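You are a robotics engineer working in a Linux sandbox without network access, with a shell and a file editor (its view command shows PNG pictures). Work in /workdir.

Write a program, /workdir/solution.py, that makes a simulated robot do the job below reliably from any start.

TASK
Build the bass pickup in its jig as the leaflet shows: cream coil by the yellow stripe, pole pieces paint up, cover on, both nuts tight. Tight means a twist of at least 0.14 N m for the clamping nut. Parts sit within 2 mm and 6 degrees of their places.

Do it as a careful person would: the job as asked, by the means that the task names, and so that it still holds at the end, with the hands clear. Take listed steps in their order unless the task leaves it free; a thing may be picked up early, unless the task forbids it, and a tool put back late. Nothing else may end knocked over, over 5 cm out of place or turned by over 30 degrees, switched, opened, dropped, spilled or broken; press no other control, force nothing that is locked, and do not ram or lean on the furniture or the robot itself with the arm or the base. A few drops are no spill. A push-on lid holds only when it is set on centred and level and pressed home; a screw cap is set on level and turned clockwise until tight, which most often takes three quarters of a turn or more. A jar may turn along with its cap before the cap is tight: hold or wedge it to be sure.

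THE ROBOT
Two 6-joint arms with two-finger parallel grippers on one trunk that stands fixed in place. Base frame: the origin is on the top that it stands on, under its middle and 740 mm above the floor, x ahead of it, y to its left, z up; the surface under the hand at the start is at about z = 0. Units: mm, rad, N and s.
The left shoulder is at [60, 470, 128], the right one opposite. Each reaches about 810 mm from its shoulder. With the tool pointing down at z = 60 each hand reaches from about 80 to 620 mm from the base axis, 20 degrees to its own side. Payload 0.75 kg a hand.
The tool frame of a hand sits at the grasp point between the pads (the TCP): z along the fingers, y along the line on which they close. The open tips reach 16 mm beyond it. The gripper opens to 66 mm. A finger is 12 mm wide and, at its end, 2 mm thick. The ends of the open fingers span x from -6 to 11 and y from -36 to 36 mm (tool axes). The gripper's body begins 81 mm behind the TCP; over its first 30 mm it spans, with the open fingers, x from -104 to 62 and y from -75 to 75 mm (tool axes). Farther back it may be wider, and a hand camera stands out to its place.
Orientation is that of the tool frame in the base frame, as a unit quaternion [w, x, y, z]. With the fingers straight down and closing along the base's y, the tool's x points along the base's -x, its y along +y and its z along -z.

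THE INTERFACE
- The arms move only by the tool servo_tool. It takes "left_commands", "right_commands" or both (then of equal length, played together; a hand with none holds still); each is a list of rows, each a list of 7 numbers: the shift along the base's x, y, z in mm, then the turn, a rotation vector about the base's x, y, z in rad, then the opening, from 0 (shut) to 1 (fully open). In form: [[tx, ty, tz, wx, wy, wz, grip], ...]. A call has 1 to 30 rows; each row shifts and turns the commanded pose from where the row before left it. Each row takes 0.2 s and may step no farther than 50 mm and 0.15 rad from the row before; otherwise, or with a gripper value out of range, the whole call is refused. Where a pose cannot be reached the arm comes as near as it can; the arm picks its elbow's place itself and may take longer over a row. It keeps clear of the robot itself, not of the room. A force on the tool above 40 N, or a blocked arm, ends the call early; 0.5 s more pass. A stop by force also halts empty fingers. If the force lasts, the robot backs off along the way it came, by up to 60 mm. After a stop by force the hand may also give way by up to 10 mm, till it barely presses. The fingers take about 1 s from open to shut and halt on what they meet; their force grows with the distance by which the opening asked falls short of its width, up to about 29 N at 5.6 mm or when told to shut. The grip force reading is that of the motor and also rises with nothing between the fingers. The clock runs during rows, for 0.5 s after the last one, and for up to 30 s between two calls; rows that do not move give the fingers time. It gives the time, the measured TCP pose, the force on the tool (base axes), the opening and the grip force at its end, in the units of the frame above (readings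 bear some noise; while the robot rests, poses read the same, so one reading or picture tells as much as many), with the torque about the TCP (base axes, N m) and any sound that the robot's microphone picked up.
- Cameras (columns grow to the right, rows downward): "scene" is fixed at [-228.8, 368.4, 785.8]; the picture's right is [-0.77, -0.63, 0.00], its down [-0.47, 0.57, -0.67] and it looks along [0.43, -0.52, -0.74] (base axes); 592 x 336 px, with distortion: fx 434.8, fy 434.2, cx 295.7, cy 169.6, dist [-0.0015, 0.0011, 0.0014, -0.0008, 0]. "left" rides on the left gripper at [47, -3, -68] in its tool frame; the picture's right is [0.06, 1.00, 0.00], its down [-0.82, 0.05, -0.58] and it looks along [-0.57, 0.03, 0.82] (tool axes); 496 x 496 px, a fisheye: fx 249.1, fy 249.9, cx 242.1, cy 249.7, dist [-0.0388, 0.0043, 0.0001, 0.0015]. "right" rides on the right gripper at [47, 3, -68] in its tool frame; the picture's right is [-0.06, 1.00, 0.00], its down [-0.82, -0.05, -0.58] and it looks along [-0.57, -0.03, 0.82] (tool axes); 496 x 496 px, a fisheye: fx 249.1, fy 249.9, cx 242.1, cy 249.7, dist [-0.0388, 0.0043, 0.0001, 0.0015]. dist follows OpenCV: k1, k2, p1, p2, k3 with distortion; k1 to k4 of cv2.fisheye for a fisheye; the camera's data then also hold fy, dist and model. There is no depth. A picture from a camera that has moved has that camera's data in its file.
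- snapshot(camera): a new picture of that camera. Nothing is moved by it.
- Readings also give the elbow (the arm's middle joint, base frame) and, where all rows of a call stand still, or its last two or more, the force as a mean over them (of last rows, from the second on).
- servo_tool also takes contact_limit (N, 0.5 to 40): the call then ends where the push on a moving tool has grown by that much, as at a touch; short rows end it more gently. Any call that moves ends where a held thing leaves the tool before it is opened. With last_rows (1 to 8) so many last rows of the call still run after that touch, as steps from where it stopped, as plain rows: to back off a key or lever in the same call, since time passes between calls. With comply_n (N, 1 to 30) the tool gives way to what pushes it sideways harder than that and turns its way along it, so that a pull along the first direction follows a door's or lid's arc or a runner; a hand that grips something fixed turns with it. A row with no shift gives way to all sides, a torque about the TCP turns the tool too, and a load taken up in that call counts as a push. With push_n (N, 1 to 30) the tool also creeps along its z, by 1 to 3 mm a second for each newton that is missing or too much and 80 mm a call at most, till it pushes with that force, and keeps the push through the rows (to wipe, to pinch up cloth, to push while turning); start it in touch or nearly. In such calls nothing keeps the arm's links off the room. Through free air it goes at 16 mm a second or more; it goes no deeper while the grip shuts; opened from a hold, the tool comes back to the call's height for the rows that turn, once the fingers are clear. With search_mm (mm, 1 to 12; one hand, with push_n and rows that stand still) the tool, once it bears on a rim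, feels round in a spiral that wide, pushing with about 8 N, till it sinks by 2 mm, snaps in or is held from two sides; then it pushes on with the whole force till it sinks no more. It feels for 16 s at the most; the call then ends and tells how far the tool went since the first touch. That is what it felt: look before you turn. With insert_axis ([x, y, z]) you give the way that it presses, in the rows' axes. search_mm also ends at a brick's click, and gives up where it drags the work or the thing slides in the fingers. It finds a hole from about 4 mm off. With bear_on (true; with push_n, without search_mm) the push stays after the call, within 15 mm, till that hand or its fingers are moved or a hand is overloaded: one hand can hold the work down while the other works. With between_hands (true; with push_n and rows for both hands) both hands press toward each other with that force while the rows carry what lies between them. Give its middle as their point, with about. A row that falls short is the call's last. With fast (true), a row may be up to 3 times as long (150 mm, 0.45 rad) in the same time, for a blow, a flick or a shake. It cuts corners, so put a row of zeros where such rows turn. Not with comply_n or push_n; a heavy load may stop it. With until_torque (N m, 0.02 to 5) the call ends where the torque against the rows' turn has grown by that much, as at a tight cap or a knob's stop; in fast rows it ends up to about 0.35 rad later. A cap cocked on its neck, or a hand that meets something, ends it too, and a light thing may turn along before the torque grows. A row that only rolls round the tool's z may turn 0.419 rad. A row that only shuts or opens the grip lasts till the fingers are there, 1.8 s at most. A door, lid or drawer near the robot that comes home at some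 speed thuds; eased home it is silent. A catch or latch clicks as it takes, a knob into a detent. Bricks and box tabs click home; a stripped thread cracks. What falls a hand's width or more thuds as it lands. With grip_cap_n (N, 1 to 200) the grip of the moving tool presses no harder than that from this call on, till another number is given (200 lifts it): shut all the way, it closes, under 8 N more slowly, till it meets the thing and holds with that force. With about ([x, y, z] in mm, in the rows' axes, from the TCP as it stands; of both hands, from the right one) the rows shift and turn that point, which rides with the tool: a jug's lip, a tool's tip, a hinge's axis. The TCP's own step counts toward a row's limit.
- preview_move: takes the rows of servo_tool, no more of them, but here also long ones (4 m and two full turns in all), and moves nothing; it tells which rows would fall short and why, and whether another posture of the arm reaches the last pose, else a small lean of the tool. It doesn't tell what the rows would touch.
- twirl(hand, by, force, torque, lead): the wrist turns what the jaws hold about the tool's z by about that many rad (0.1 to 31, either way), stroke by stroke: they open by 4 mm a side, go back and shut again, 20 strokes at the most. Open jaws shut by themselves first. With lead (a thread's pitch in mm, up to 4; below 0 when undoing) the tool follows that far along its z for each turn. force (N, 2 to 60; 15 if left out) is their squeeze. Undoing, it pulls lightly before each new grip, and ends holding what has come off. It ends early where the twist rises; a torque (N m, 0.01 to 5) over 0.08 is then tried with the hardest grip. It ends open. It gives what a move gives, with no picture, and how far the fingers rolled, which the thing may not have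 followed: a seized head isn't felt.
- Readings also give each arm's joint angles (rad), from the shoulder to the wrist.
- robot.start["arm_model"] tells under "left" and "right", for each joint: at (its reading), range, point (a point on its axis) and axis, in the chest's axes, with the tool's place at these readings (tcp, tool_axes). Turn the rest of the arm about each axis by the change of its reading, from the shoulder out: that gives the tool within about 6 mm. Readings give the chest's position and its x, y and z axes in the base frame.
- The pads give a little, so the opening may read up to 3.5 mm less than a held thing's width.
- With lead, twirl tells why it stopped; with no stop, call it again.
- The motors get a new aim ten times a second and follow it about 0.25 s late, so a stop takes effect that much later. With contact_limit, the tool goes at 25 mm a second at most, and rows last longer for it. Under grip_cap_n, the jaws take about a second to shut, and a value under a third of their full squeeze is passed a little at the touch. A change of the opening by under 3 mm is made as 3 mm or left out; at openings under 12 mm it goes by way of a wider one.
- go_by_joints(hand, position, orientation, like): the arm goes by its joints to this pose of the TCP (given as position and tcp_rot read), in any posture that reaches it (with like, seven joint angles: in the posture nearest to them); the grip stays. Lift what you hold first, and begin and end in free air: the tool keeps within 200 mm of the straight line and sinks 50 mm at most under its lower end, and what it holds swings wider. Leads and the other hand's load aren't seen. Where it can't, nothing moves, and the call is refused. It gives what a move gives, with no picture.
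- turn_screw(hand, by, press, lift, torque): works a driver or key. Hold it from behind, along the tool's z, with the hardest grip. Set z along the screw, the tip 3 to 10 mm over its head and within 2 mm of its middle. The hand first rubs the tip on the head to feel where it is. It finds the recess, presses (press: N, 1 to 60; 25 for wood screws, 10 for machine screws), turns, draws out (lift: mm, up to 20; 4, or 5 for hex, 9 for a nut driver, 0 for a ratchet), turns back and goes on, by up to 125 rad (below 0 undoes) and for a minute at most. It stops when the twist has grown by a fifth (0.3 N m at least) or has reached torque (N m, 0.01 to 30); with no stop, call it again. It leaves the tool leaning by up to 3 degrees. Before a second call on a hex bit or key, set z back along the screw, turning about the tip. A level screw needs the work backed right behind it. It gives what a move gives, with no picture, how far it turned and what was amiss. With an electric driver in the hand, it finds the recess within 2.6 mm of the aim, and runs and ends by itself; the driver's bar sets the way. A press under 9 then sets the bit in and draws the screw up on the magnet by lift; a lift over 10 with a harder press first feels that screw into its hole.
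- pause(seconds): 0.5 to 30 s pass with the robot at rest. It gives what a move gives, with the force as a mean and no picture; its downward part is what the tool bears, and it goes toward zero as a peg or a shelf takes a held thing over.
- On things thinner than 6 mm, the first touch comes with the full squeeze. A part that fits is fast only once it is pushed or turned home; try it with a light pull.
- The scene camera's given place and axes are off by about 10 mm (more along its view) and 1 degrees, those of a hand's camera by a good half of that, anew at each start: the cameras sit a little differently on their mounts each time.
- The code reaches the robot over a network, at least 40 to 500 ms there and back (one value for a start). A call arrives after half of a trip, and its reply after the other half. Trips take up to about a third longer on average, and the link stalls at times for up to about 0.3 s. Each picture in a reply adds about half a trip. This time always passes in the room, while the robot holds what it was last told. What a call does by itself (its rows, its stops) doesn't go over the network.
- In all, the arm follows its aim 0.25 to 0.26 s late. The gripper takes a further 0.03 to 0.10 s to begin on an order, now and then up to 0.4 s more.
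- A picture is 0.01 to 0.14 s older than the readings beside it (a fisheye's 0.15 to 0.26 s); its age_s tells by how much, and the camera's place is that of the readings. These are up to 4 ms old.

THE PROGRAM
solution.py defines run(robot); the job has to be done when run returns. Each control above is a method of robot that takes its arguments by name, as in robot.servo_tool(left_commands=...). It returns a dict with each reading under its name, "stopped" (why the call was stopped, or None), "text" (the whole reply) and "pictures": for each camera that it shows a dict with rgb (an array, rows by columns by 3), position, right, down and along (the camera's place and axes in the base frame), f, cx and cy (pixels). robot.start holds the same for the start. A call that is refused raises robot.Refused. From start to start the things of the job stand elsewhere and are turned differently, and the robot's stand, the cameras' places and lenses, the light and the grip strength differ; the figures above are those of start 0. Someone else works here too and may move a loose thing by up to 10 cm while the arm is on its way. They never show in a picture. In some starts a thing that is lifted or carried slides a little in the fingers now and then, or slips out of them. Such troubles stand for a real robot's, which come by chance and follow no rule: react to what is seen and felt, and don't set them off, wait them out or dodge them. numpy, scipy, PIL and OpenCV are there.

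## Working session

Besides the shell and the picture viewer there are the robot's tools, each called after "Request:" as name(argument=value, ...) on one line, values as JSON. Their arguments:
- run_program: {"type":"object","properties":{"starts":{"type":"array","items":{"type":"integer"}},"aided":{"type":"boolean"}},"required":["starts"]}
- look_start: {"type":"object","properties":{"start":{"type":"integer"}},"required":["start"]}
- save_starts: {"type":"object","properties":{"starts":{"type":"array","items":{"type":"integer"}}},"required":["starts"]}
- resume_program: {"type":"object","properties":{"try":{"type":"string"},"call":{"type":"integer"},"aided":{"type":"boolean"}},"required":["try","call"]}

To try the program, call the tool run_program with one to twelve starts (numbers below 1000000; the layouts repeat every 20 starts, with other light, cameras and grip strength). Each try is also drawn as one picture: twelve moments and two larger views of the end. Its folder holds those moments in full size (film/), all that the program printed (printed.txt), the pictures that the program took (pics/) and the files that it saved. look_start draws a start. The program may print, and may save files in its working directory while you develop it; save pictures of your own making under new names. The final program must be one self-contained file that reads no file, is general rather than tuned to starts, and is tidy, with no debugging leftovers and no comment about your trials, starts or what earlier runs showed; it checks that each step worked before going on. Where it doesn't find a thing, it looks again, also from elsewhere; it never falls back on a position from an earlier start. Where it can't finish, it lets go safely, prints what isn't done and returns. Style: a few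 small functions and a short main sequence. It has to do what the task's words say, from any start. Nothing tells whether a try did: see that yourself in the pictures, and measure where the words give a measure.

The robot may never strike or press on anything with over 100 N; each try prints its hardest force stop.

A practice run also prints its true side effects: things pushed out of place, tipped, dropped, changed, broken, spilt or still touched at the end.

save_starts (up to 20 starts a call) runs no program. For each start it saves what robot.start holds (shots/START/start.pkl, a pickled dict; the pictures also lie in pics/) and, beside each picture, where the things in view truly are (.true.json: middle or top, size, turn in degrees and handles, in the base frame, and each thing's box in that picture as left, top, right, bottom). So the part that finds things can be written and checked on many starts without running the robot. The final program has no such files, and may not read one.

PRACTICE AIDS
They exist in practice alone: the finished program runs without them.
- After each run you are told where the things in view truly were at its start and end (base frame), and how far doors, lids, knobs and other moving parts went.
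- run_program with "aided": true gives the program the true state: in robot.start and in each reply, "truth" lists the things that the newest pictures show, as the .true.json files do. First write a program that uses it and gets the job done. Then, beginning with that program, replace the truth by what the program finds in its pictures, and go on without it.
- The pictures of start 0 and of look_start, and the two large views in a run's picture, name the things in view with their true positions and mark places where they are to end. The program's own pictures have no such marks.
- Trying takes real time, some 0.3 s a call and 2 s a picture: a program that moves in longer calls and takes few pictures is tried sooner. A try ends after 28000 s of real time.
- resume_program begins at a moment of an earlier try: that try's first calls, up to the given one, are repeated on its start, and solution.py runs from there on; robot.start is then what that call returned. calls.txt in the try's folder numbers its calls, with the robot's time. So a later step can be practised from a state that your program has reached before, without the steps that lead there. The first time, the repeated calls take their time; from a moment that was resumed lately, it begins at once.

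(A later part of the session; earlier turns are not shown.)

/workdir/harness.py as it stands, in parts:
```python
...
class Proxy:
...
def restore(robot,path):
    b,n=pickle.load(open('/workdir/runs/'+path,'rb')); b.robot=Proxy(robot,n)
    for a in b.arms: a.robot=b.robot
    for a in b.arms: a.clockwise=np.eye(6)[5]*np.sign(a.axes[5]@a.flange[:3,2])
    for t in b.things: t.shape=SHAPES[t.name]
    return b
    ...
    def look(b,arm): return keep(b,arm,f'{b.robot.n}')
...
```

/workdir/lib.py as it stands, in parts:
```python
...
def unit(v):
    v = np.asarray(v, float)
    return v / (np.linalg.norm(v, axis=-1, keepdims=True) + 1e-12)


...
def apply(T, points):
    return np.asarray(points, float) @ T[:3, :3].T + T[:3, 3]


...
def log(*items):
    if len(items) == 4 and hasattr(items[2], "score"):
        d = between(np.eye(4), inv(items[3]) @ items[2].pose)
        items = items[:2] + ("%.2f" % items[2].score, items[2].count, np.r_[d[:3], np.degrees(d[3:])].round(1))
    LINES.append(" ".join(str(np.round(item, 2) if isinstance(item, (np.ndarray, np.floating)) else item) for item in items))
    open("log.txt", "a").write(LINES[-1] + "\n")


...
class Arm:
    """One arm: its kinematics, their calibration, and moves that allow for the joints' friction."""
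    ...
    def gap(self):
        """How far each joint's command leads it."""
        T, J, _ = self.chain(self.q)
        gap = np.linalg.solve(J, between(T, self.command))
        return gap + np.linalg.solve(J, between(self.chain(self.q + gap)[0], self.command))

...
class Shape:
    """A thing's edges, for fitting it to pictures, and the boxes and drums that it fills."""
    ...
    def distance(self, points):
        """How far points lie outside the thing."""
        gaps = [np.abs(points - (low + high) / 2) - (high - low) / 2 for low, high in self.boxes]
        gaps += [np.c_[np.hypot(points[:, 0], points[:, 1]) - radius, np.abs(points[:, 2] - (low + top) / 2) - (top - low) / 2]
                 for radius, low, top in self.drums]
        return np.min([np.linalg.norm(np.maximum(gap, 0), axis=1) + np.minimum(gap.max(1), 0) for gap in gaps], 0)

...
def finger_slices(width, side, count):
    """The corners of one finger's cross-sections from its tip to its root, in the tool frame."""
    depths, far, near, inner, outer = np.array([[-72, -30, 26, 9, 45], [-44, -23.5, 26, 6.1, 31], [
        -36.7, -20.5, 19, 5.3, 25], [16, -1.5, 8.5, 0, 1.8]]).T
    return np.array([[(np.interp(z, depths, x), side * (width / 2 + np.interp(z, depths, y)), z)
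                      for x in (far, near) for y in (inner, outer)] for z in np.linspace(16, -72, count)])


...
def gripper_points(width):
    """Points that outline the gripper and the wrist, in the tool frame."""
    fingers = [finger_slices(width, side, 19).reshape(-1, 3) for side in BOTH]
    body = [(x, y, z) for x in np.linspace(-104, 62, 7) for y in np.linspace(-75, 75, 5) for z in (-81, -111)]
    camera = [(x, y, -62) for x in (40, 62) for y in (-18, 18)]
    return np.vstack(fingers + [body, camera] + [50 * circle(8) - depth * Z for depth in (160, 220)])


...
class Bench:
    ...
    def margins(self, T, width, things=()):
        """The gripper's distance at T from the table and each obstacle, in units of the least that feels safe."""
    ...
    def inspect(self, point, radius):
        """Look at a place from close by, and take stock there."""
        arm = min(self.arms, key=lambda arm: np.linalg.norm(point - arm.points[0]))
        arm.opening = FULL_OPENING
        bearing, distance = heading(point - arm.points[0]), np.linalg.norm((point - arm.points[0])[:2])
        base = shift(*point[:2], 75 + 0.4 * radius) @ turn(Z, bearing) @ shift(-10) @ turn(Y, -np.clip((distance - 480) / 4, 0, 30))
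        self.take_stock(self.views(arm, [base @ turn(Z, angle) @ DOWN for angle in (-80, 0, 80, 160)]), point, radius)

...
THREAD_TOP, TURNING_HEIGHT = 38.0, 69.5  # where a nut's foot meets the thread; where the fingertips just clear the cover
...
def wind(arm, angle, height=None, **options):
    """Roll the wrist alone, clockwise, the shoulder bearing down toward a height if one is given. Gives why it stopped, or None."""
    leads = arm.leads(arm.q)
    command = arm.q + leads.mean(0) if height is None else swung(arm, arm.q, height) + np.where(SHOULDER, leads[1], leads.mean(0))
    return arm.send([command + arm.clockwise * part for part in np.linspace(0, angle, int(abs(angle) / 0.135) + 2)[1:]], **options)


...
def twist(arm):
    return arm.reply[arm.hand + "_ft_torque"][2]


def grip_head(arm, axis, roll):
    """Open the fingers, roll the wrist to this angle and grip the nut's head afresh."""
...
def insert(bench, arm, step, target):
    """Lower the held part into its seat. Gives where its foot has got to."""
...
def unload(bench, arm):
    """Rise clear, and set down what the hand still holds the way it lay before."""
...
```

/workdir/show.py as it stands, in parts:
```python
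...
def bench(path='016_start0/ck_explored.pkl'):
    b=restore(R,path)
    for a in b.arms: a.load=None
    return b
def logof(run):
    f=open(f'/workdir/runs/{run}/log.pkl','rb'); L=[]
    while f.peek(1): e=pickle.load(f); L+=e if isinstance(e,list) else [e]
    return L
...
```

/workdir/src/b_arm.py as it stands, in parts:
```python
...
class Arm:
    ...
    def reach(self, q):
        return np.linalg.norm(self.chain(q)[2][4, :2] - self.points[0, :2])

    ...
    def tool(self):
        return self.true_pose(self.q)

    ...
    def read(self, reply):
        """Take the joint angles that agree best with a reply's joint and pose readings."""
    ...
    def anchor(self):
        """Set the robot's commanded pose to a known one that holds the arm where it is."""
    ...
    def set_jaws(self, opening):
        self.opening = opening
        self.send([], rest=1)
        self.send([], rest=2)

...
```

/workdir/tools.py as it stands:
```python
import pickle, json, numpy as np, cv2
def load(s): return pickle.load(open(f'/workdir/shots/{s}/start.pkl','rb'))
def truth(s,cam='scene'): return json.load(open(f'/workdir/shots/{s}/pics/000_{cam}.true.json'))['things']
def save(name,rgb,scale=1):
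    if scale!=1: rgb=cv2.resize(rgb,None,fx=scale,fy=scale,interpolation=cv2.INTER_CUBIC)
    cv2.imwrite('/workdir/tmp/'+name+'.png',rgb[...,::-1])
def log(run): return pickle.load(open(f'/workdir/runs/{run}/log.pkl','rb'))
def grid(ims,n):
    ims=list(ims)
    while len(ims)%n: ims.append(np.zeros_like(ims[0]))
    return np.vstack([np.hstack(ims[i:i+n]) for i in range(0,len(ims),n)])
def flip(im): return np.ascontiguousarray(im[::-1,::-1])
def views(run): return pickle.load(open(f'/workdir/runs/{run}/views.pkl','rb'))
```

Request:
run_program(starts=[3], aided=true)

```text
start 3: the program ran to its end; ended at 218 s after 503 calls; force stops 0; side effects: none; picture: runs/043_start3/film.png
truly, at the start (base frame, mm): pickup baseplate middle [83.0, 185.0, 18.0], turned -90.0 degrees; pickup coil middle [259.0, -26.0, 6.0], turned 172.0 degrees; pole piece middle [130.0, -327.0, 10.0], turned 170.0 degrees; pole piece middle [252.0, -236.0, 10.0], turned -160.0 degrees; pole piece middle [206.0, -301.0, 10.0], turned 89.0 degrees; pickup coil middle [190.0, 282.0, 6.0], turned -95.0 degrees; pole piece middle [171.0, -371.0, 10.0], turned 43.0 degrees; pole piece middle [149.0, -288.0, 10.0], turned 139.0 degrees; pickup cover middle [238.0, 104.0, 10.0], turned -96.0 degrees; clamping nut middle [183.0, -215.0, 11.0], turned -65.0 degrees; clamping nut middle [295.0, -272.0, 11.0], turned -86.0 degrees; leaflet middle [437.0, -117.0, 133.0], turned -89.0 degrees
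truly, at the end (base frame, mm): pickup baseplate middle [83.0, 185.0, 18.0], turned -90.0 degrees; pickup coil middle [259.0, -26.0, 6.0], turned 172.0 degrees; pole piece middle [130.0, -327.0, 10.0], turned 170.0 degrees; pole piece middle [252.0, -236.0, 10.0], turned -160.0 degrees; pole piece middle [206.0, -301.0, 10.0], turned 89.0 degrees; pickup coil middle [190.0, 282.0, 6.0], turned -95.0 degrees; pole piece middle [72.0, -270.0, 14.0], turned -90.0 degrees; pole piece middle [171.0, -371.0, 10.0], turned 43.0 degrees; pole piece middle [149.0, -288.0, 10.0], turned 139.0 degrees; pole piece middle [-9.0, -360.0, 10.0], turned -142.0 degrees; pickup cover middle [238.0, 104.0, 10.0], turned -96.0 degrees; clamping nut middle [183.0, -215.0, 11.0], turned -65.0 degrees; clamping nut middle [295.0, -272.0, 11.0], turned -86.0 degrees; leaflet middle [437.0, -117.0, 133.0], turned -89.0 degrees
every row is in reach
every row is in reach
every row is in reach
every row is in reach
```

```bash
cd /workdir; python - <<'E'
from show import *
import collections
b=bench('042_start3/ck_t234.pkl'); a=b.arms[1]
O=pickle.load(open('runs/043_start3/prev.pkl','rb'))
print(collections.Counter(re[:60] for re in [o[3] for o in O]).most_common(5))
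print([o[3] for o in O if 'every' not in o[3]][:3])
rows=[]
for T,g,q,t in O:
    P=apply(T,gripper_points(g)); r=np.hypot(*(P[:,:2]-[60,-470]).T)
    rows.append((b.margins(T,g)[5],r[P[:,2]>60].min(),'every' not in t,g,a.reach(q),T[2,3],q[2]))
R=np.array(rows)
for lo in np.arange(-3,5,.5): 
    m=(R[:,0]>=lo)&(R[:,0]<lo+.5); print(lo,m.sum(),R[m,2].mean().round(2) if m.any() else '')
for lo in range(40,130,8): 
    m=(R[:,1]>=lo)&(R[:,1]<lo+8); print('r',lo,m.sum(),[R[m&(R[:,5]==z),2].mean().round(2) if (m&(R[:,5]==z)).any() else None for z in (25,60,100,140)])
for lo in range(110,300,15): 
    m=(R[:,4]>=lo)&(R[:,4]<lo+15); print('reach',lo,m.sum(),R[m,2].mean().round(2) if m.any() else '')
E
```

```text
[('every row is in reach', 327), ('right hand would fall short: row 2 (row 2: the arm would mee', 173)]
["right hand would fall short: row 2 (row 2: the arm would meet the robot's body; short by 5.0 mm and 0.017 rad; no clear posture reaches the last pose from here; it does with the tool turned by [-0.227, 0.122, -0.017] rad about the base axes)", "right hand would fall short: row 2 (row 2: the arm would meet the robot's body; short by 10.0 mm and 0.052 rad; no clear posture reaches the last pose from here; it does with the tool turned by [-0.244, 0.087, 0.0] rad about the base axes)", "right hand would fall short: row 2 (row 2: the arm would meet the robot's body; short by 89.0 mm and 0.367 rad; no clear posture reaches the last pose from here)"]
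-3.0 3 0.67
-2.5 10 1.0
-2.0 8 0.88
-1.5 15 0.87
-1.0 31 0.68
-0.5 27 0.81
0.0 19 0.58
0.5 32 0.56
1.0 37 0.35
1.5 40 0.18
2.0 47 0.28
2.5 58 0.19
3.0 47 0.28
3.5 43 0.09
4.0 42 0.14
4.5 41 0.05
r 40 28 [np.float64(1.0), np.float64(0.67), np.float64(0.4), np.float64(0.0)]
r 48 37 [np.float64(1.0), np.float64(0.75), np.float64(0.4), np.float64(0.0)]
r 56 42 [np.float64(1.0), np.float64(1.0), np.float64(0.12), np.float64(0.0)]
r 64 50 [np.float64(0.64), np.float64(0.73), np.float64(0.0), np.float64(0.0)]
r 72 61 [np.float64(0.78), np.float64(0.5), np.float64(0.0), np.float64(0.0)]
r 80 71 [np.float64(0.64), np.float64(0.41), np.float64(0.0), np.float64(0.0)]
r 88 58 [np.float64(0.64), np.float64(0.36), np.float64(0.12), np.float64(0.0)]
r 96 38 [np.float64(0.42), np.float64(0.38), np.float64(0.0), np.float64(0.0)]
r 104 45 [np.float64(0.18), np.float64(0.33), np.float64(0.0), np.float64(0.0)]
r 112 18 [np.float64(0.17), np.float64(0.0), np.float64(0.0), None]
r 120 5 [None, np.float64(0.0), np.float64(0.0), None]
r 128 0 [None, None, None, None]
reach 110 25 0.68
reach 125 33 0.52
reach 140 46 0.39
reach 155 49 0.24
reach 170 74 0.26
reach 185 71 0.28
reach 200 68 0.35
reach 215 80 0.4
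reach 230 29 0.34
reach 245 18 0.22
reach 260 6 0.0
reach 275 1 0.0
reach 290 0 
```

```bash
cd /workdir; python - <<'E'
from show import *
b=bench('042_start3/ck_t234.pkl'); a=b.arms[1]
O=pickle.load(open('runs/043_start3/prev.pkl','rb'))
bad=np.array(['every' not in o[3] for o in O])
print(set(o[3].split('(row')[1][3:45] for o in O if 'every' not in o[3]))
def auc(d): 
    return (d[bad][:,None]<d[~bad][None]).mean()
def pts(g,kind):
    if kind==0: return gripper_points(g)
    if kind==1: return gripper_points(66)
    if kind==2: return np.vstack([gripper_points(66),[(x,y,z) for x in (40,80) for y in (-25,25) for z in (-50,-110)]])
    if kind==3: return np.vstack([finger_slices(66,s,19).reshape(-1,3) for s in BOTH]+[[(x,y,z) for x in (-40,0,62) for y in (-75,-35,0,35,75) for z in (-81,-111)]]+[[(x,y,z) for x in (-104,-70) for y in (-20,20) for z in (-81,-111)]])
res=[]
for kind in range(4):
  P=[apply(o[0],pts(o[1],kind))-[60,-470,0] for o in O]
  for H in (60,80,100,120,140,160,190):
    for R in (50,65,80,95,110):
        s=Shape(); s.drums=[(104,0,22),(R,0,H)]; s.boxes=[np.array([[-190,-50,0],[0,50,60]])]
        d=np.array([s.distance(p).min() for p in P]); res.append((auc(d),kind,H,R,np.percentile(d[bad],[50,90,97,100]),np.percentile(d[~bad],[0,3,10])))
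for r in sorted(res,key=lambda r:-r[0])[:8]: print(r)
for z in (25,60,100,140):
    print(z)
    for lo in range(110,200,15):
        m=np.array([o[0][2,3]==z and lo<=np.hypot(*(o[0][:2,3]-[60,-470]))<lo+15 for o in O]); 
        camin=np.array([-(o[0][:2,0]@unit(o[0][:2,3]-[60,-470])) for o in O])
        print('  ',lo,[f"{bad[m&k].sum()}/{(m&k).sum()}" for k in (camin>.5,abs(camin)<=.5,camin<-.5)],end='')
    print()
E
```

```text
{" the arm would meet the robot's body; shor"}
(np.float64(0.9826412826359796), 3, 80, 110, array([-10.32,   4.  ,   6.61,  14.69]), array([-8.38, -0.3 ,  7.27]))
(np.float64(0.9822523908009404), 1, 80, 110, array([-10.32,   4.  ,   6.61,  14.69]), array([-8.38, -0.3 ,  7.  ]))
(np.float64(0.9799190397907055), 3, 60, 95, array([ 4.41, 24.  , 27.84, 34.69]), array([ 5.88, 14.57, 26.94]))
(np.float64(0.9798836859875201), 3, 80, 95, array([ 1.36, 13.82, 19.13, 22.04]), array([ 1.95,  9.76, 15.81]))
(np.float64(0.9796715631684079), 1, 60, 95, array([ 4.41, 24.  , 27.84, 34.69]), array([ 5.88, 14.57, 26.94]))
(np.float64(0.9789291333015149), 1, 80, 95, array([ 1.36, 13.62, 19.13, 22.04]), array([ 1.95,  9.47, 15.42]))
(np.float64(0.9753937529829771), 2, 60, 95, array([ 4.41, 24.  , 27.84, 34.69]), array([ 5.88, 14.57, 24.09]))
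(np.float64(0.974775061427233), 2, 80, 110, array([-10.32,   4.  ,   6.61,  14.69]), array([-8.38, -4.04,  5.31]))
25
   110 ['10/10', '9/9', '2/2']   125 ['14/15', '8/8', '2/3']   140 ['7/13', '5/6', '1/3']   155 ['0/4', '2/4', '1/5']   170 ['0/6', '0/1', '0/2']   185 ['0/2', '0/3', '0/2']
60
   110 ['8/8', '7/7', '5/6']   125 ['12/17', '15/16', '3/3']   140 ['6/8', '7/9', '1/4']   155 ['0/11', '3/7', '0/7']   170 ['0/6', '0/5', '0/7']   185 ['0/2', '0/2', '0/3']
100
   110 ['7/12', '2/6', '1/3']   125 ['1/13', '2/9', '0/3']   140 ['0/10', '0/7', '0/4']   155 ['0/6', '0/5', '0/3']   170 ['0/6', '0/4', '0/4']   185 ['0/4', '0/1', '0/6']
140
   110 ['0/11', '0/8', '0/3']   125 ['0/15', '0/6', '0/2']   140 ['0/8', '0/7', '0/4']   155 ['0/1', '0/6', '0/1']   170 ['0/2', '0/4', '0/2']   185 ['0/1', '0/1', '0/3']
```

```bash
cd /workdir; cat > solution.py <<'E'
import sys; sys.path.insert(0,'/workdir')
from harness import *
def run(robot):
    b=restore(robot,'042_start3/ck_t234.pkl'); a=b.arms[1]
    unload(b,a); T0=a.tool; f=Arm.send
    def send(self,c,rest=2,**o):
        q0=self.q; r=f(self,c,rest,**o); print(len(c),'dq',(np.diff([q0,*c],axis=0)[:4]).round(2).tolist(),self.tool[:3,3],self.reply['right_ft_force'],r and r[:70]); return r
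    Arm.send=send
    a.set_jaws(66); print(a.reply['right_finger_force'],a.width)
    try: b.inspect(a.tool[:3,3],130)
    except Trouble as e: print(e)
E
python - <<'E'
from show import *
O=pickle.load(open('runs/043_start3/prev.pkl','rb'))
bad=np.array(['every' not in o[3] for o in O])
def auc(d): return (d[bad][:,None]<d[~bad][None]).mean()
res=[]
for kind in (0,1):
  P=[apply(o[0],gripper_points(66 if kind else o[1]))-[60,-470,0] for o in O]
  for H in (50,60,70,80,90,100):
    for X1 in (70,85,100,115,130):
      for W in (70,85,100,115):
        s=Shape(); s.boxes=[np.array([[-X1,-W,0],[X1,W,H]])]
        d=np.array([s.distance(p).min() for p in P]); res.append((auc(d),kind,H,X1,W,np.percentile(d[bad],[50,90,97,100]),np.percentile(d[~bad],[0,3,10])))
for r in sorted(res,key=lambda r:-r[0])[:4]: print(r)
E
```

```text
(np.float64(0.9828357285534991), 1, 70, 70, 85, array([ 3.23, 18.8 , 23.25, 28.66]), array([10.36, 16.94, 20.99]))
(np.float64(0.9813508688197132), 1, 60, 70, 70, array([16.22, 31.17, 37.79, 43.14]), array([21.16, 29.26, 34.62]))
(np.float64(0.9811740998037863), 1, 60, 70, 85, array([ 5.33, 24.  , 28.01, 32.57]), array([11.73, 18.45, 27.01]))
(np.float64(0.9790705485142565), 1, 50, 70, 70, array([18.9 , 36.98, 42.36, 49.4 ]), array([21.16, 32.25, 40.06]))
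```

Request:
resume_program(try="042_start3", call=234, aided=true)

```text
start 3: the program ran to its end; ended at 489 s after 10 calls; force stops 0; side effects: none; picture: runs/044_start3/film.png
truly, at the start (base frame, mm): pickup baseplate middle [83.0, 185.0, 18.0], turned -90.0 degrees; pickup coil middle [259.0, -26.0, 6.0], turned 172.0 degrees; pole piece middle [130.0, -327.0, 10.0], turned 170.0 degrees; pole piece middle [252.0, -236.0, 10.0], turned -160.0 degrees; pole piece middle [206.0, -301.0, 10.0], turned 89.0 degrees; pickup coil middle [190.0, 282.0, 6.0], turned -95.0 degrees; pole piece middle [171.0, -371.0, 10.0], turned 43.0 degrees; pole piece middle [149.0, -288.0, 10.0], turned 139.0 degrees; pickup cover middle [238.0, 104.0, 10.0], turned -96.0 degrees; clamping nut middle [183.0, -215.0, 11.0], turned -65.0 degrees; clamping nut middle [295.0, -272.0, 11.0], turned -86.0 degrees; leaflet middle [437.0, -117.0, 133.0], turned -89.0 degrees
truly, at the end (base frame, mm): pickup baseplate middle [113.0, -50.0, 32.0], turned -90.0 degrees; pickup coil middle [96.0, -50.0, 36.0], turned -90.0 degrees; pole piece middle [-58.0, -236.0, 10.0], turned -107.0 degrees; pole piece middle [130.0, -327.0, 10.0], turned 170.0 degrees; pole piece middle [252.0, -236.0, 10.0], turned -160.0 degrees; pole piece middle [206.0, -301.0, 10.0], turned 89.0 degrees; pickup coil middle [129.0, -50.0, 36.0], turned -90.0 degrees; pole piece middle [72.0, -270.0, 14.0], turned -90.0 degrees; pole piece middle [-9.0, -360.0, 10.0], turned -142.0 degrees; pickup cover middle [238.0, 104.0, 10.0], turned -96.0 degrees; clamping nut middle [183.0, -215.0, 11.0], turned -65.0 degrees; clamping nut middle [295.0, -272.0, 11.0], turned -86.0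 degrees
0 dq [] [ -14.08 -352.14   82.65] [-4.7, 5.2, -5.4] None
0 dq [] [ -14.19 -352.28   82.64] [-5.4, 5.6, -4.5] None
0.1 65.4
3 dq [[-0.0, -0.02, -0.01, -0.0, 0.01, 0.0], [-0.0, -0.06, -0.07, -0.0, 0.12, 0.01], [0.0, -0.04, -0.07, -0.0, 0.11, 0.02]] [ -12.52 -354.19  141.32] [-1.3, 0.0, -7.4] None
26 dq [[0.0, -0.02, 0.0, -0.0, -0.0, -0.0], [0.01, -0.0, 0.01, -0.0, -0.02, -0.12], [0.01, -0.01, 0.0, -0.01, -0.01, -0.13], [0.01, -0.01, 0.0, -0.01, -0.01, -0.13]] [  -7.98 -361.11  140.14] [-3.7, 6.0, 5.5] None
2 dq [[0.0, 0.0, 0.0, 0.0, -0.0, 0.0], [0.0, 0.02, 0.04, 0.0, -0.05, 0.0]] [  -8.75 -360.58  128.16] [-0.3, -3.3, 5.7] None
0 dq [] [  -8.65 -360.69  127.86] [0.3, -2.2, 5.6] None
```

```bash
cd /workdir; for s in 0 3 4 6; do ls -l --time-style=+%H:%M:%S runs/042_start$s/solution.py runs/042_start$s/ck_*.pkl runs/042_start$s/log.txt | awk '{print $6,$7}' | sed 's#runs/042_start./##;s/.pkl//;s/ck_//' | sort | tr '\n' ' '; echo; done; python - <<'E'
import re,numpy as np
for s in (3,4):
    L=[l.split() for l in open(f'/workdir/runs/042_start{s}/calls.txt') if l[0].isdigit()]
    t=np.array([float(l[1]) for l in L]); d=np.diff(t); print(s,len(L),(d>6).sum(),d[d>6].sum(),np.median(d),sum(l[3]=='snapshot' for l in L))
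E
grep -h -A1 "seated" runs/042_start[346]/log.txt | grep -v '^--' | sed 's/.*seated//' | paste - - | tr -s ' ' | cut -c1-100; grep -h "nip\|stir" runs/042_start[346]/log.txt | cut -c1-100
```

```text
21:44:33 solution.py 21:46:05 explored 21:46:18 t100 21:47:05 t162 21:47:49 t222 21:48:35 t282 21:49:20 t343 21:50:10 t405 21:50:56 log.txt 
21:44:32 solution.py 21:45:57 explored 21:46:19 s0 21:46:42 s1 21:47:06 s2 21:47:31 s3 21:47:57 s4 21:48:03 t234 21:48:05 t239 21:48:37 s5 21:48:37 t279 21:49:45 s6 21:50:07 s7 21:50:35 s8 21:51:00 s9 21:51:24 s10 21:51:51 s11 21:53:44 t571 21:59:10 s12 22:17:35 log.txt 22:17:35 s13 
21:44:32 solution.py 21:45:54 explored 21:46:17 s0 21:46:39 s1 21:47:01 s2 21:47:24 s3 21:47:46 s4 21:48:09 s5 21:48:31 s6 21:48:52 s7 21:49:12 s8 21:49:33 s9 21:49:54 s10 21:50:08 t401 21:50:54 s11 21:56:45 s12 22:10:40 log.txt 22:10:40 s13 
21:44:33 solution.py 21:46:04 explored 21:46:27 s0 21:46:45 s1 21:47:04 s2 21:47:27 s3 21:47:47 s4 21:48:09 s5 21:48:32 s6 21:48:51 s7 21:49:09 s8 21:49:38 s9 21:52:38 s10 21:52:50 t481 21:53:20 t515 21:53:47 t552 21:54:13 t585 21:54:38 t621 21:55:03 t659 21:55:35 log.txt 
3 1011 57 465.6000000000013 1.799999999999983 143
4 848 33 270.60000000000093 1.7000000000000455 119
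 plate 0.87 139 [-0.7 -0.5 -0.6 0.2 -0.3 -0.1]	 off 1.3 jig 0.79 193 
 cream 1.00 134 [ 0.2 0.9 -0.1 -0.1 0.5 -0.3]	 off 1.09 jig 0.8 95 
 black 0.93 124 [-0.4 -0.3 -0.6 0.9 -0.5 -0.1]	 off 1.58 jig 0.77 136 
 blue 1.00 40 [ 0.2 0.2 2.3 -0. 0. 0. ]	 off 2.27 jig 0.82 159 0.81
 blue 1.00 40 [ 0.8 -0.1 1.9 0. 0.1 0. ]	 off 2.03 jig 0.82 151 0.81
 blue 1.00 42 [ 0.6 -0.7 2.4 0. 0. -0. ]	 off 2.55 jig 0.83 167 0.81
 blue 0.95 36 [ 0.3 -0.6 0.4 0. 0. -0. ]	 off 0.79 jig 0.83 150 0.81
 red 0.95 38 [-0. 0.7 1. -0. -0. -0. ]	 off 1.21 jig 0.86 148 0.89
 red 0.82 33 [-0. 0.4 0.9 -0. -0. -0. ]	 off 0.98 jig 0.79 144 0.88
 red 0.95 38 [ 0.1 0.5 1.4 -0. 0. -0. ]	 off 1.51 jig 0.8 145 0.88
 red 0.93 37 [ 1. 0.4 0.9 -0. 0.1 0. ]	 off 1.45 jig 0.86 152 0.95
 cover 0.95 185 [-0.2 -0.1 0.2 0.6 -0.4 0.1]	 off 1.12 jig 0.81 182 
 nut 0.84 46 [-0.1 -0.1 2.4 0. -0. -0. ]	 off 2.37 jig 0.71 115 0.87
 nut 0.82 45 [-0.2 -0.5 1.3 0. -0. 0. ]	 off 1.43 jig 0.8 128 0.8
 plate 0.82 132 [-0.2 -0.4 -0.7 0.2 -0.2 0.5]	 off 1.38 jig 0.75 150 
 cream 1.00 134 [ 0.6 -0.8 0.1 0. 0.7 0.2]	 off 1.2 jig 0.88 154 
 black 0.84 113 [ 0.6 -0.1 -0.1 0.5 0.9 0.3]	 off 1.19 jig 0.8 150 
 blue 0.93 37 [-0.2 0.1 1.6 -0. -0. -0. ]	 off 1.61 jig 0.78 134 0.84
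 blue 0.98 41 [ 0. 0.6 1.7 -0. 0. 0. ]	 off 1.83 jig 0.8 135 0.85
 blue 1.00 40 [-0. -0.3 2.2 0. 0. -0. ]	 off 2.18 jig 0.86 147 0.85
 blue 1.00 38 [ 0.5 0.5 0.4 -0. 0. 0. ]	 off 0.82 jig 0.82 129 0.82
 red 0.79 30 [-0.2 -0.4 0.5 0. -0. 0. ]	 off 0.7 jig 0.96 179 0.87
 red 0.82 33 [ 0.1 -0.3 1.3 0. 0. -0. ]	 off 1.34 jig 0.75 122 0.86
 red 0.78 31 [ 0.2 0.1 1.4 -0. 0. 0. ]	 off 1.45 jig 0.77 126 0.88
 red 0.72 29 [ 0.1 -0.2 1. 0. 0. -0. ]	 off 0.97 jig 0.81 120 0.87
 cover 0.92 159 [ 0.2 0.9 0. 0.2 -0.6 0.4]	 off 1.24 jig 0.66 107 
 nut 0.91 51 [-0.5 -0.3 2.3 0. -0. -0. ]	 off 2.37 jig 0.81 106 0.83
 nut 0.87 48 [ 0.2 -0.3 2.6 0. 0. -0. ]	 off 2.6 jig 0.82 124 0.87
 plate 0.83 133 [-0.3 0.7 -0.7 0.2 0. 0.2]	 off 1.27 jig 0.76 135 
 cream 0.97 130 [-0.5 0.8 0. 0. -0.5 0.2]	 off 1.07 jig 0.78 104 
 black 0.90 120 [ 0.2 -0.4 -0.2 0.1 0.3 -0.1]	 off 0.58 jig 0.84 149 
 blue 0.87 33 [-0.2 -0.5 0. 0. -0. 0. ]	 off 0.53 jig 0.79 172 0.86
 blue 0.87 33 [-0. -0.3 0.9 0. -0. 0. ]	 off 0.97 jig 0.77 128 0.87
 blue 0.89 32 [-0.2 1.2 -1.5 -0.1 -0. -0. ]	 off 2.0 jig 0.74 130 0.89
 blue 0.89 34 [-0.1 1. -0.1 -0.1 -0. -0. ]	 off 1.07 jig 0.82 103 0.86
 red 0.92 35 [-0.1 -0.5 0.4 0. -0. 0. ]	 off 0.68 jig 0.87 167 0.86
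 red 0.86 31 [-0.2 -0.3 -1.4 0. -0. 0. ]	 off 1.42 jig 0.77 134 0.89
 red 0.84 32 [ 0.2 0.7 0.2 -0. 0. 0. ]	 off 0.76 jig 0.8 152 0.91
 red 0.85 34 [ 0. -0.8 1. 0.1 0. -0. ]	 off 1.32 jig 0.68 100 0.85
  stir 1.5 [ 0.27  0.09 -4.62] [-1.1  8.7  0.8]
  nip [0.03 0.05 0.07 0.11 0.18 0.09] [ 109.46 -113.4    69.01]
  nip [0.12 0.16 0.13 0.21 0.23 0.27] [ 110.24 -113.53   68.44]
  nip [0.27] [110.3   12.06  69.59]
  stir 1.5 [-0.95 -0.65 -5.66] [-3.8 -4.8  1. ]
  stir 1.5 [-1.02 -0.76 -5.63] [-3.8  6.3  1. ]
  nip [0.06 0.11 0.08 0.13 0.15 0.17] [315.16 -66.42  68.35]
  nip [0.15 0.12 0.08 0.12 0.07 0.15] [313.58 -66.22  65.54]
  nip [0.18 0.24 0.19 0.17 0.14 0.12] [317.33 -67.24  64.9 ]
  nip [ 0.08 -0.11  0.15  0.2   0.29] [315.94  59.07  69.51]
  stir 1.5 [ 0.64 -0.86 -3.73] [ 1.3 -0.9  3.3]
  stir 1.5 [-0.37 -1.58 -5.05] [-2.8 -2.7  0.6]
  stir 1.5 [-0.44 -0.78 -4.44] [-1.8 -0.9  2.7]
  stir 1.5 [ 0.27 -0.33  1.76] [ -4.4 -10.5   5. ]
  stir 2.2 [ 0.4  -0.25  1.15] [-1.7 -1.   7.2]
  stir 2.9 [ 1.08 -0.61  0.5 ] [-0.4 -0.1  8.6]
  stir 3.6 [ 1.26 -1.79 -2.85] [-0.8 -0.8  3.2]
  stir 1.5 [0.32 0.41 0.18] [-1.5 -3.   7.1]
  stir 2.2 [ 0.22  0.61 -0.25] [-2.5 -2.3  7.6]
  stir 2.9 [-0.27 -0.92 -0.71] [-4.7 -7.   6.4]
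  stir 3.6 [ 0.52 -0.74 -4.2 ] [-1.5  0.3  3.7]
```

```bash
cd /workdir; grep -h "stroke\|nip\|FETCH nut\|seated nut" runs/042_start4/log.txt runs/042_start3/log.txt | cut -c1-130; python - <<'E'
from show import *
for r in ('042_start4','042_start3'):
  L=logof(r)
  for e in L[-9:]:
    print(e['tag'],[(t['centre'],t['yaw'],t['tilt']) for t in e['truth'] if 'nut' in t['name']])
E
```

```text
FETCH nut right 21.6 [ 389.37 -340.6    11.18] [-0.15  0.99 -0.  ] to [ 370. -320.    0.] lean 45
FETCH nut right 0.0 [ 371.04 -320.27   15.  ] [0. 0. 1.] to [313.21 -66.27  38.  ] lean 0
  stroke 5.4 [314.09 -63.56  70.92] 0.04 21.3 False [-3.7, -8.9, 1.2]
  stroke 10.8 [313.81 -66.13  71.28] 0.04 21.3 False [2.1, 1.9, 10.1]
  stroke 16.2 [313.92 -65.13  70.45] 0.1 21.3 False [1.3, 2.1, 9.3]
  stroke 21.6 [313.67 -65.9   69.37] 0.05 21.3 False [-2.8, -5.8, 4.7]
  stroke 27.0 [313.8  -66.3   68.61] 0.1 21.3 False [-3.9, -6.0, 2.1]
  stroke 32.4 [313.9  -66.01  68.91] 0.01 21.3 False [-5.0, -8.4, 0.6]
  stroke 37.8 [313.95 -65.83  68.79] 0.13 21.3 False [-2.9, -5.3, 2.7]
  stroke 38.8 [313.75 -66.5   69.32] 0.07 21.3 True [-0.5, -1.9, -7.1]
  nip [0.06 0.11 0.08 0.13 0.15 0.17] [315.16 -66.42  68.35]
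  stroke 39.8 [313.5  -66.6   68.66] 0.06 21.3 True [-0.1, -1.7, 0.1]
  nip [0.15 0.12 0.08 0.12 0.07 0.15] [313.58 -66.22  65.54]
  stroke 40.8 [315.16 -66.24  68.24] 0.09 21.3 True [0.2, -1.1, -4.3]
  nip [0.18 0.24 0.19 0.17 0.14 0.12] [317.33 -67.24  64.9 ]
[106] seated nut 0.91 51 [-0.5 -0.3  2.3  0.  -0.  -0. ]
FETCH nut right 45.2 [ 466.39 -152.46   11.23] [-0.58  0.81  0.  ] to [210.   0.   0.] lean 45
FETCH nut left 0.2 [210.67   0.25  15.  ] [0. 0. 1.] to [315.46  59.71  38.  ] lean 0
  stroke 5.4 [315.61  59.2   71.4 ] 0.06 21.3 False [-3.1, 5.2, 5.7]
  stroke 10.8 [315.64  59.25  71.07] 0.08 21.3 False [-2.7, 4.3, 6.9]
  stroke 16.2 [315.33  59.54  70.11] 0.04 21.3 False [-4.6, 5.6, 3.5]
  stroke 21.6 [315.64  59.52  68.17] 0.05 21.3 False [2.9, -2.4, 7.9]
  stroke 27.0 [315.7   59.42  68.65] 0.03 21.3 False [-4.6, 6.5, -0.6]
  stroke 32.4 [315.67  59.17  69.4 ] 0.06 21.3 False [-3.5, 5.2, 4.3]
  stroke 37.5 [314.65  59.64  68.3 ] 0.02 21.3 True [-4.5, 7.1, -1.4]
  nip [ 0.08 -0.11  0.15  0.2   0.29] [315.94  59.07  69.51]
[118] seated nut 0.87 48 [ 0.2 -0.3  2.6  0.   0.  -0. ]
FETCH nut right 41.0 [ 179.17 -216.11   10.99] [-0.41  0.91 -0.  ] to [ 242.5  -307.01   11.  ] lean 0
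FETCH nut right 20.5 [ 251.47 -321.08   10.92] [ 0.5  -0.87 -0.  ] to [ 250. -200.    0.] lean 45
FETCH nut right 20.5 [ 248.02 -386.22   10.92] [ 0.47 -0.88 -0.  ] to [ 250. -200.    0.] lean 45
FETCH nut right 0.1 [ 249.29 -199.81   15.  ] [0. 0. 1.] to [ 109.65 -113.94   38.  ] lean 0
  stroke 5.4 [ 110.13 -114.38   70.53] 0.02 21.3 False [-0.5, -7.3, 2.7]
  stroke 10.8 [ 109.64 -113.75   70.74] 0.05 21.3 False [-0.8, -5.4, 3.3]
  stroke 16.2 [ 109.92 -114.53   70.13] 0.01 21.3 False [-0.5, -2.2, 8.0]
  stroke 21.6 [ 109.79 -113.88   68.85] 0.03 21.3 False [0.0, 1.3, 4.9]
  stroke 27.0 [ 109.46 -113.55   68.65] 0.09 21.3 False [0.1, -2.2, 4.1]
  stroke 32.4 [ 109.39 -113.02   68.46] 0.06 21.3 False [-1.0, -1.5, 0.8]
  stroke 37.7 [ 109.71 -113.74   68.8 ] 0.05 21.3 True [2.0, 4.7, -0.3]
  nip [0.03 0.05 0.07 0.11 0.18 0.09] [ 109.46 -113.4    69.01]
  stroke 38.7 [ 109.1  -115.02   68.15] 0.06 21.3 True [0.0, -1.5, -14.6]
  nip [0.12 0.16 0.13 0.21 0.23 0.27] [ 110.24 -113.53   68.44]
[125] seated nut 0.84 46 [-0.1 -0.1  2.4  0.  -0.  -0. ]
FETCH nut right 43.5 [ 291.7  -273.48   10.83] [-0.11  0.99 -0.  ] to [ 242.5  -307.01   11.  ] lean 0
FETCH nut right 20.6 [ 250.67 -319.61   10.9 ] [ 0.5  -0.86 -0.  ] to [ 250. -280.    0.] lean 45
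FETCH nut right 0.1 [ 250.37 -278.95   15.  ] [0. 0. 1.] to [110.06  12.06  38.  ] lean 0
  stroke 3.4 [110.28  11.64  70.6 ] 0.04 22.5 False [0.7, -1.6, 5.9]
  stroke 6.6 [109.98  12.35  71.22] 0.04 22.8 False [-0.2, 0.2, 7.8]
  stroke 10.0 [110.34  12.02  70.57] 0.05 22.5 False [-1.1, -8.0, 3.2]
  stroke 13.4 [110.2   12.46  71.51] 0.01 21.3 False [0.7, 3.2, 8.7]
  stroke 16.8 [110.1   12.37  70.72] 0.04 22.8 False [0.7, 1.4, 9.2]
  stroke 20.2 [110.25  12.18  69.94] 0.07 22.5 False [0.2, -1.5, 7.2]
  stroke 23.6 [110.37  11.82  69.58] 0.09 21.3 False [1.4, 4.7, 9.3]
  stroke 27.0 [110.25  12.68  68.94] 0.09 22.8 False [-0.6, -4.0, 5.4]
  stroke 30.4 [109.55  13.87  68.85] 0.05 21.6 False [0.0, -1.0, 7.0]
  stroke 33.8 [109.82  13.9   69.04] 0.04 21.3 False [0.9, -3.9, 5.3]
  stroke 37.2 [110.64  11.62  69.81] 0.03 22.8 False [0.3, -6.4, 5.7]
  stroke 38.2 [110.3   11.94  69.08] 0.04 22.2 True [0.4, 0.5, -0.2]
  nip [0.27] [110.3   12.06  69.59]
[142] seated nut 0.82 45 [-0.2 -0.5  1.3  0.  -0.   0. ]
683 [([467.0, -148.0, 11.0], -49.0, 90), ([313.0, -63.0, 48.0], -131.0, 0)]
689 [([467.0, -148.0, 11.0], -49.0, 90), ([313.0, -63.0, 48.0], -131.0, 0)]
692 [([467.0, -148.0, 11.0], -49.0, 90), ([313.0, -63.0, 48.0], -131.0, 0)]
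703 [([208.0, 3.0, 91.0], -134.0, 0), ([313.0, -63.0, 48.0], -131.0, 0)]
714 [([208.0, 5.0, 15.0], -134.0, 0), ([313.0, -63.0, 48.0], -131.0, 0)]
718 [([208.0, 5.0, 15.0], -134.0, 0), ([313.0, -63.0, 48.0], -130.0, 0)]
728 [([313.0, 64.0, 93.0], -132.0, 1), ([313.0, -63.0, 48.0], -130.0, 0)]
732 [([311.0, 64.0, 63.0], -133.0, 1), ([313.0, -63.0, 48.0], -130.0, 0)]
842 [([313.0, 63.0, 48.0], -156.0, 0), ([313.0, -63.0, 48.0], -129.0, 0)]
828 [([113.0, -113.0, 48.0], 168.0, 0), ([255.0, -319.0, 11.0], 120.0, 90)]
834 [([113.0, -113.0, 48.0], 168.0, 0), ([255.0, -319.0, 11.0], 120.0, 90)]
838 [([113.0, -113.0, 48.0], 168.0, 0), ([255.0, -319.0, 11.0], 120.0, 90)]
848 [([113.0, -113.0, 48.0], 168.0, 0), ([253.0, -278.0, 92.0], 165.0, 1)]
861 [([113.0, -113.0, 48.0], 168.0, 0), ([255.0, -277.0, 15.0], 165.0, 0)]
864 [([113.0, -113.0, 48.0], 168.0, 0), ([255.0, -277.0, 15.0], 165.0, 0)]
874 [([113.0, -113.0, 48.0], 168.0, 0), ([112.0, 14.0, 86.0], -164.0, 1)]
878 [([113.0, -113.0, 48.0], 168.0, 0), ([113.0, 13.0, 62.0], -164.0, 1)]
1006 [([113.0, -113.0, 48.0], 168.0, 0), ([113.0, 13.0, 48.0], 169.0, 0)]
```

```bash
cd /workdir; sed -n 586,604p runs/042_start4/calls.txt | awk '{printf "%s %s %s | ",$1,$2,$4}'; grep checkpoint runs/042_start4/log.txt | tail -3; python - <<'E'
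from show import *
L=logof('042_start4')
for e in L[100:107]:
    print(e['tag'],[(t['centre'],t['yaw'],t['tilt']) for t in e['truth'] if 'nut' in t['name']])
E
cat > solution.py <<'E'
import sys; sys.path.insert(0,'/workdir')
from harness import *
def run(robot):
    b=restore(robot,'042_start4/ck_s11.pkl'); a=b.arms[1]; a.read(robot.start); a.opening=0; a.anchor(); axis=np.array([313.9,-66,TURNING_HEIGHT])
    def yaw():
        b.look(a); return [t['yaw'] for t in b.robot.truth if 'nut' in t['name'] and t['centre'][2]>30]
    def state(tag):
        t0=twist(a); ts=[]
        for _ in range(3): a.send([],rest=3); ts.append(twist(a))
        log(tag,'roll %.1f'%np.degrees(a.roll),'lag %.2f'%np.degrees(a.gap()@a.clockwise),t0,ts,'yaw',yaw(),a.tool[:3,3].round(1),a.width,a.reply['right_finger_force'])
        return np.mean(ts)
    grip_head(a,axis,-2); state('grip')
    for k in range(40):
        wind(a,0.15,TURNING_HEIGHT)
        if state('free')>0.1: break
    for rep in range(3):
        for k in range(9):
            wind(a,0.05,TURNING_HEIGHT); state('nip')
        grip_head(a,axis,a.roll); state('grip')
    for k in range(10):
        wind(a,-0.04); state('undo')
E
```

```text
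586 1141.4 servo_tool | 587 1148.2 servo_tool | 588 1151.4 servo_tool | 589 1152.6 servo_tool | 590 1153.8 servo_tool | 591 1159.7 servo_tool | 592 1165.7 servo_tool | 593 1169.3 servo_tool | 594 1172.3 servo_tool | 595 1173.9 servo_tool | 596 1175.2 servo_tool | 597 1182.0 servo_tool | 598 1185.4 servo_tool | 599 1187.2 servo_tool | 600 1189.0 servo_tool | 601 1190.4 servo_tool | 602 1191.6 servo_tool | 603 1193.2 servo_tool | 604 1194.2 go_by_joints | checkpoint s11 call 456
checkpoint s12 call 665
checkpoint s13 call 843
477 [([467.0, -148.0, 11.0], -49.0, 90), ([392.0, -337.0, 11.0], -81.0, 90)]
489 [([467.0, -148.0, 11.0], -49.0, 90), ([372.0, -319.0, 75.0], -44.0, 1)]
498 [([467.0, -148.0, 11.0], -49.0, 90), ([372.0, -317.0, 15.0], -44.0, 0)]
502 [([467.0, -148.0, 11.0], -49.0, 90), ([372.0, -317.0, 15.0], -44.0, 0)]
510 [([467.0, -148.0, 11.0], -49.0, 90), ([313.0, -63.0, 80.0], -30.0, 0)]
512 [([467.0, -148.0, 11.0], -49.0, 90), ([313.0, -64.0, 64.0], -30.0, 0)]
664 [([467.0, -148.0, 11.0], -49.0, 90), ([313.0, -63.0, 48.0], -134.0, 0)]
```

Request:
resume_program(try="042_start4", call=590, aided=true)

```text
start 4: the program crashed; ended at 1490 s after 274 calls; force stops 0; side effects: none; picture: runs/045_start4/film.png
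truly, at the start (base frame, mm): pickup baseplate middle [283.0, 235.0, 18.0], turned -90.0 degrees; pickup coil middle [353.0, 139.0, 6.0], turned 3.0 degrees; pole piece middle [173.0, -217.0, 10.0], turned 56.0 degrees; pole piece middle [162.0, -257.0, 10.0], turned -20.0 degrees; pole piece middle [245.0, -256.0, 10.0], turned 78.0 degrees; pole piece middle [304.0, -280.0, 14.0], turned -90.0 degrees; pickup coil middle [374.0, 355.0, 6.0], turned -120.0 degrees; pole piece middle [327.0, -144.0, 10.0], turned -153.0 degrees; pole piece middle [187.0, -182.0, 10.0], turned -105.0 degrees; pole piece middle [213.0, -101.0, 10.0], turned -8.0 degrees; pole piece middle [304.0, -250.0, 14.0], turned -90.0 degrees; pickup cover middle [476.0, 210.0, 10.0], turned -97.0 degrees; clamping nut middle [467.0, -148.0, 11.0], turned -49.0 degrees; clamping nut middle [392.0, -337.0, 11.0], turned -81.0 degrees; leaflet middle [633.0, -102.0, 133.0], turned -97.0 degrees
truly, at the end (base frame, mm): pickup baseplate middle [313.0, 0.0, 32.0], turned -90.0 degrees; pickup coil middle [297.0, 0.0, 36.0], turned 90.0 degrees; pole piece middle [297.0, -10.0, 40.0], turned -70.0 degrees; pole piece middle [297.0, -29.0, 40.0], turned -49.0 degrees; pole piece middle [297.0, 28.0, 40.0], turned -13.0 degrees; pole piece middle [297.0, 9.0, 40.0], turned 165.0 degrees; pickup coil middle [329.0, 0.0, 36.0], turned -90.0 degrees; pole piece middle [329.0, -29.0, 40.0], turned 116.0 degrees; pole piece middle [329.0, -10.0, 40.0], turned 134.0 degrees; pole piece middle [329.0, 9.0, 40.0], turned -131.0 degrees; pole piece middle [329.0, 29.0, 40.0], turned 165.0 degrees; pickup cover middle [313.0, -1.0, 40.0], turned -90.0 degrees; clamping nut middle [467.0, -148.0, 11.0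], turned -49.0 degrees; clamping nut middle [313.0, -63.0, 48.0], turned -31.0 degrees; leaflet middle [633.0, -102.0, 133.0], turned -97.0 degrees
Traceback (most recent call last):
  File "solution.py", line 19, in run
    grip_head(a,axis,a.roll); state('grip')
    ~~~~~~~~~^^^^^^^^^^^^^^^
  File "/workdir/lib.py", line 1235, in grip_head
    arm.settle(shift(*axis) @ turn(Z, heading(-arm.tool[:3, 0])) @ DOWN, within=0.8, tries=3)
    ~~~~~~~~~~^^^^^^^^^^^^^^^^^^^^^^^^^^^^^^^^^^^^^^^^^^^^^^^^^^^^^^^^^^^^^^^^^^^^^^^^^^^^^^^
  File "/workdir/lib.py", line 248, in settle
    goal, miss = self.nearby(T), between(self.tool, T)
                 ~~~~~~~~~~~^^^
  File "/workdir/lib.py", line 164, in nearby
    raise Trouble("a pose is out of reach")
lib.Trouble: a pose is out of reach
```

```bash
cd /workdir; cat runs/045_start4/log.txt | cut -c1-140
```

```text
grip roll -114.4 lag 0.08 0.04 [0.0, 0.02, 0.03] yaw [-100.0] [314.4 -66.6  69.1] 21.3 33.6
free roll -106.3 lag 0.51 0.1 [0.03, 0.06, 0.08] yaw [-108.0] [314.5 -66.8  69.1] 21.3 33.2
free roll -98.1 lag 0.46 0.11 [0.05, 0.1, 0.05] yaw [-116.0] [314.6 -66.8  69.1] 21.3 32.8
free roll -89.8 lag 0.24 0.08 [0.08, 0.09, 0.06] yaw [-124.0] [314.6 -67.   69. ] 21.3 33.3
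free roll -81.6 lag 0.45 0.07 [0.08, 0.05, 0.04] yaw [-132.0] [314.5 -67.1  69.1] 21.3 33.0
free roll -73.2 lag 0.24 0.04 [0.08, 0.08, 0.08] yaw [-141.0] [314.5 -67.2  68.9] 21.3 32.8
free roll -65.0 lag 0.40 0.07 [0.11, 0.08, 0.08] yaw [-149.0] [314.4 -67.2  68.9] 21.3 33.0
free roll -56.8 lag 0.42 0.04 [0.08, 0.06, 0.05] yaw [-157.0] [314.3 -67.3  68.9] 21.3 32.6
free roll -48.5 lag 0.29 0.09 [0.07, 0.1, 0.07] yaw [-165.0] [314.2 -67.2  68.8] 21.3 33.4
free roll -40.2 lag 0.36 0.05 [0.1, 0.02, 0.08] yaw [-174.0] [314.  -67.2  68.8] 21.3 32.8
free roll -32.2 lag 0.61 0.08 [0.08, 0.03, 0.05] yaw [178.0] [313.9 -67.1  68.9] 21.3 32.8
free roll -24.3 lag 0.69 0.1 [0.08, 0.08, 0.06] yaw [170.0] [313.8 -67.1  68.8] 21.3 33.1
free roll -16.0 lag 0.32 0.05 [0.1, 0.09, 0.06] yaw [162.0] [313.8 -67.   68.8] 21.3 32.8
free roll -8.0 lag 0.66 0.09 [0.06, 0.07, 0.09] yaw [154.0] [313.7 -67.1  68.8] 21.3 32.7
free roll 0.3 lag 0.31 0.1 [0.07, 0.07, 0.08] yaw [146.0] [313.6 -66.9  68.7] 21.3 33.4
free roll 8.3 lag 0.60 0.08 [0.08, 0.03, 0.06] yaw [138.0] [313.5 -66.9  68.7] 21.3 33.2
free roll 16.3 lag 0.60 0.09 [0.06, 0.09, 0.1] yaw [130.0] [313.5 -66.8  68.6] 21.3 32.5
free roll 24.5 lag 0.42 0.1 [0.07, 0.08, 0.04] yaw [121.0] [313.2 -66.8  68.5] 21.3 33.1
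free roll 32.6 lag 0.53 0.06 [0.06, 0.06, 0.06] yaw [113.0] [313.2 -66.6  68.6] 21.3 33.0
free roll 41.1 lag 0.13 -0.01 [-0.02, -0.02, -0.01] yaw [105.0] [313.3 -66.5  68.4] 21.3 32.9
free roll 49.7 lag 0.01 -0.03 [-0.02, 0.0, -0.01] yaw [96.0] [313.2 -66.4  68.5] 21.3 32.4
free roll 58.3 lag -0.02 0.04 [0.02, 0.01, 0.0] yaw [88.0] [313.2 -66.3  68.4] 21.3 32.9
free roll 66.7 lag 0.22 0.04 [-0.01, -0.01, 0.0] yaw [79.0] [313.2 -66.1  68.2] 21.3 32.7
free roll 75.1 lag 0.23 0.04 [0.01, -0.02, 0.0] yaw [71.0] [313.3 -66.   68.1] 21.3 33.0
free roll 83.4 lag 0.29 0.0 [0.03, 0.1, 0.08] yaw [62.0] [313.4 -65.8  68.2] 21.3 33.1
free roll 91.9 lag 0.13 0.01 [0.02, 0.0, 0.01] yaw [54.0] [313.4 -65.8  68.1] 21.3 33.1
free roll 100.3 lag 0.21 -0.01 [0.02, 0.02, 0.02] yaw [45.0] [313.5 -65.6  68. ] 21.3 32.9
free roll 108.7 lag 0.26 -0.02 [0.01, 0.09, 0.04] yaw [37.0] [313.7 -65.9  68.2] 21.3 32.9
free roll 117.0 lag 0.32 0.02 [0.02, 0.07, 0.04] yaw [28.0] [313.8 -65.8  68.1] 21.3 32.7
free roll 125.4 lag 0.20 0.03 [0.0, 0.04, 0.01] yaw [19.0] [313.9 -65.7  68.1] 21.3 33.2
free roll 133.8 lag 0.27 0.03 [0.0, 0.03, -0.02] yaw [11.0] [314.  -65.7  68. ] 21.3 33.3
free roll 142.2 lag 0.19 -0.01 [0.05, 0.02, 0.0] yaw [2.0] [314.1 -65.6  68.1] 21.3 33.6
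free roll 150.9 lag -0.06 0.05 [0.02, 0.03, -0.02] yaw [-6.0] [314.2 -65.6  68.1] 21.3 33.0
free roll 159.3 lag 0.21 -0.02 [0.03, -0.02, 0.03] yaw [-14.0] [314.4 -65.3  68.1] 21.3 33.2
free roll 167.6 lag 0.30 0.02 [0.02, 0.0, -0.01] yaw [-23.0] [314.5 -65.3  68. ] 21.3 32.9
free roll 175.0 lag 1.25 0.12 [0.07, 0.09, 0.1] yaw [-30.0] [314.7 -65.3  68. ] 21.3 32.9
free roll 175.0 lag 0.02 -0.03 [-0.04, -0.04, -0.01] yaw [-30.0] [314.6 -65.3  68.1] 21.3 33.2
free roll 175.0 lag 0.02 -0.01 [-0.01, -0.04, -0.02] yaw [-30.0] [314.6 -65.3  68.1] 21.3 33.1
free roll 175.0 lag 0.04 0.04 [0.07, 0.05, 0.09] yaw [-30.0] [314.6 -65.3  68.1] 21.3 32.8
free roll 175.0 lag 0.01 0.04 [0.06, 0.05, 0.06] yaw [-30.0] [314.7 -65.3  68.1] 21.3 33.1
free roll 175.0 lag 0.02 0.0 [-0.02, -0.04, -0.01] yaw [-30.0] [314.6 -65.3  68.1] 21.3 33.0
nip roll 175.0 lag 0.06 0.01 [-0.03, -0.02, -0.01] yaw [-31.0] [314.7 -65.3  68.2] 21.3 33.3
nip roll 175.0 lag 0.03 -0.02 [-0.02, 0.01, -0.02] yaw [-31.0] [314.7 -65.3  68.2] 21.3 33.0
nip roll 175.0 lag 0.02 -0.02 [0.02, -0.02, 0.01] yaw [-31.0] [314.7 -65.3  68.2] 21.3 32.9
nip roll 175.0 lag 0.07 -0.05 [-0.01, -0.04, 0.0] yaw [-31.0] [314.7 -65.3  68.2] 21.3 32.8
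nip roll 175.0 lag 0.01 -0.05 [-0.05, 0.0, -0.05] yaw [-31.0] [314.7 -65.3  68.3] 21.3 32.9
nip roll 175.1 lag -0.08 -0.05 [0.01, -0.02, -0.02] yaw [-31.0] [314.7 -65.3  68.2] 21.3 32.8
nip roll 175.1 lag 0.02 -0.06 [0.03, -0.01, -0.04] yaw [-31.0] [314.8 -65.2  68.2] 21.3 33.5
nip roll 175.1 lag 0.02 0.06 [0.05, 0.05, -0.03] yaw [-31.0] [314.8 -65.3  68.2] 21.3 32.8
nip roll 175.1 lag 0.02 -0.05 [0.0, -0.03, 0.01] yaw [-31.0] [314.8 -65.3  68.2] 21.3 33.1
```

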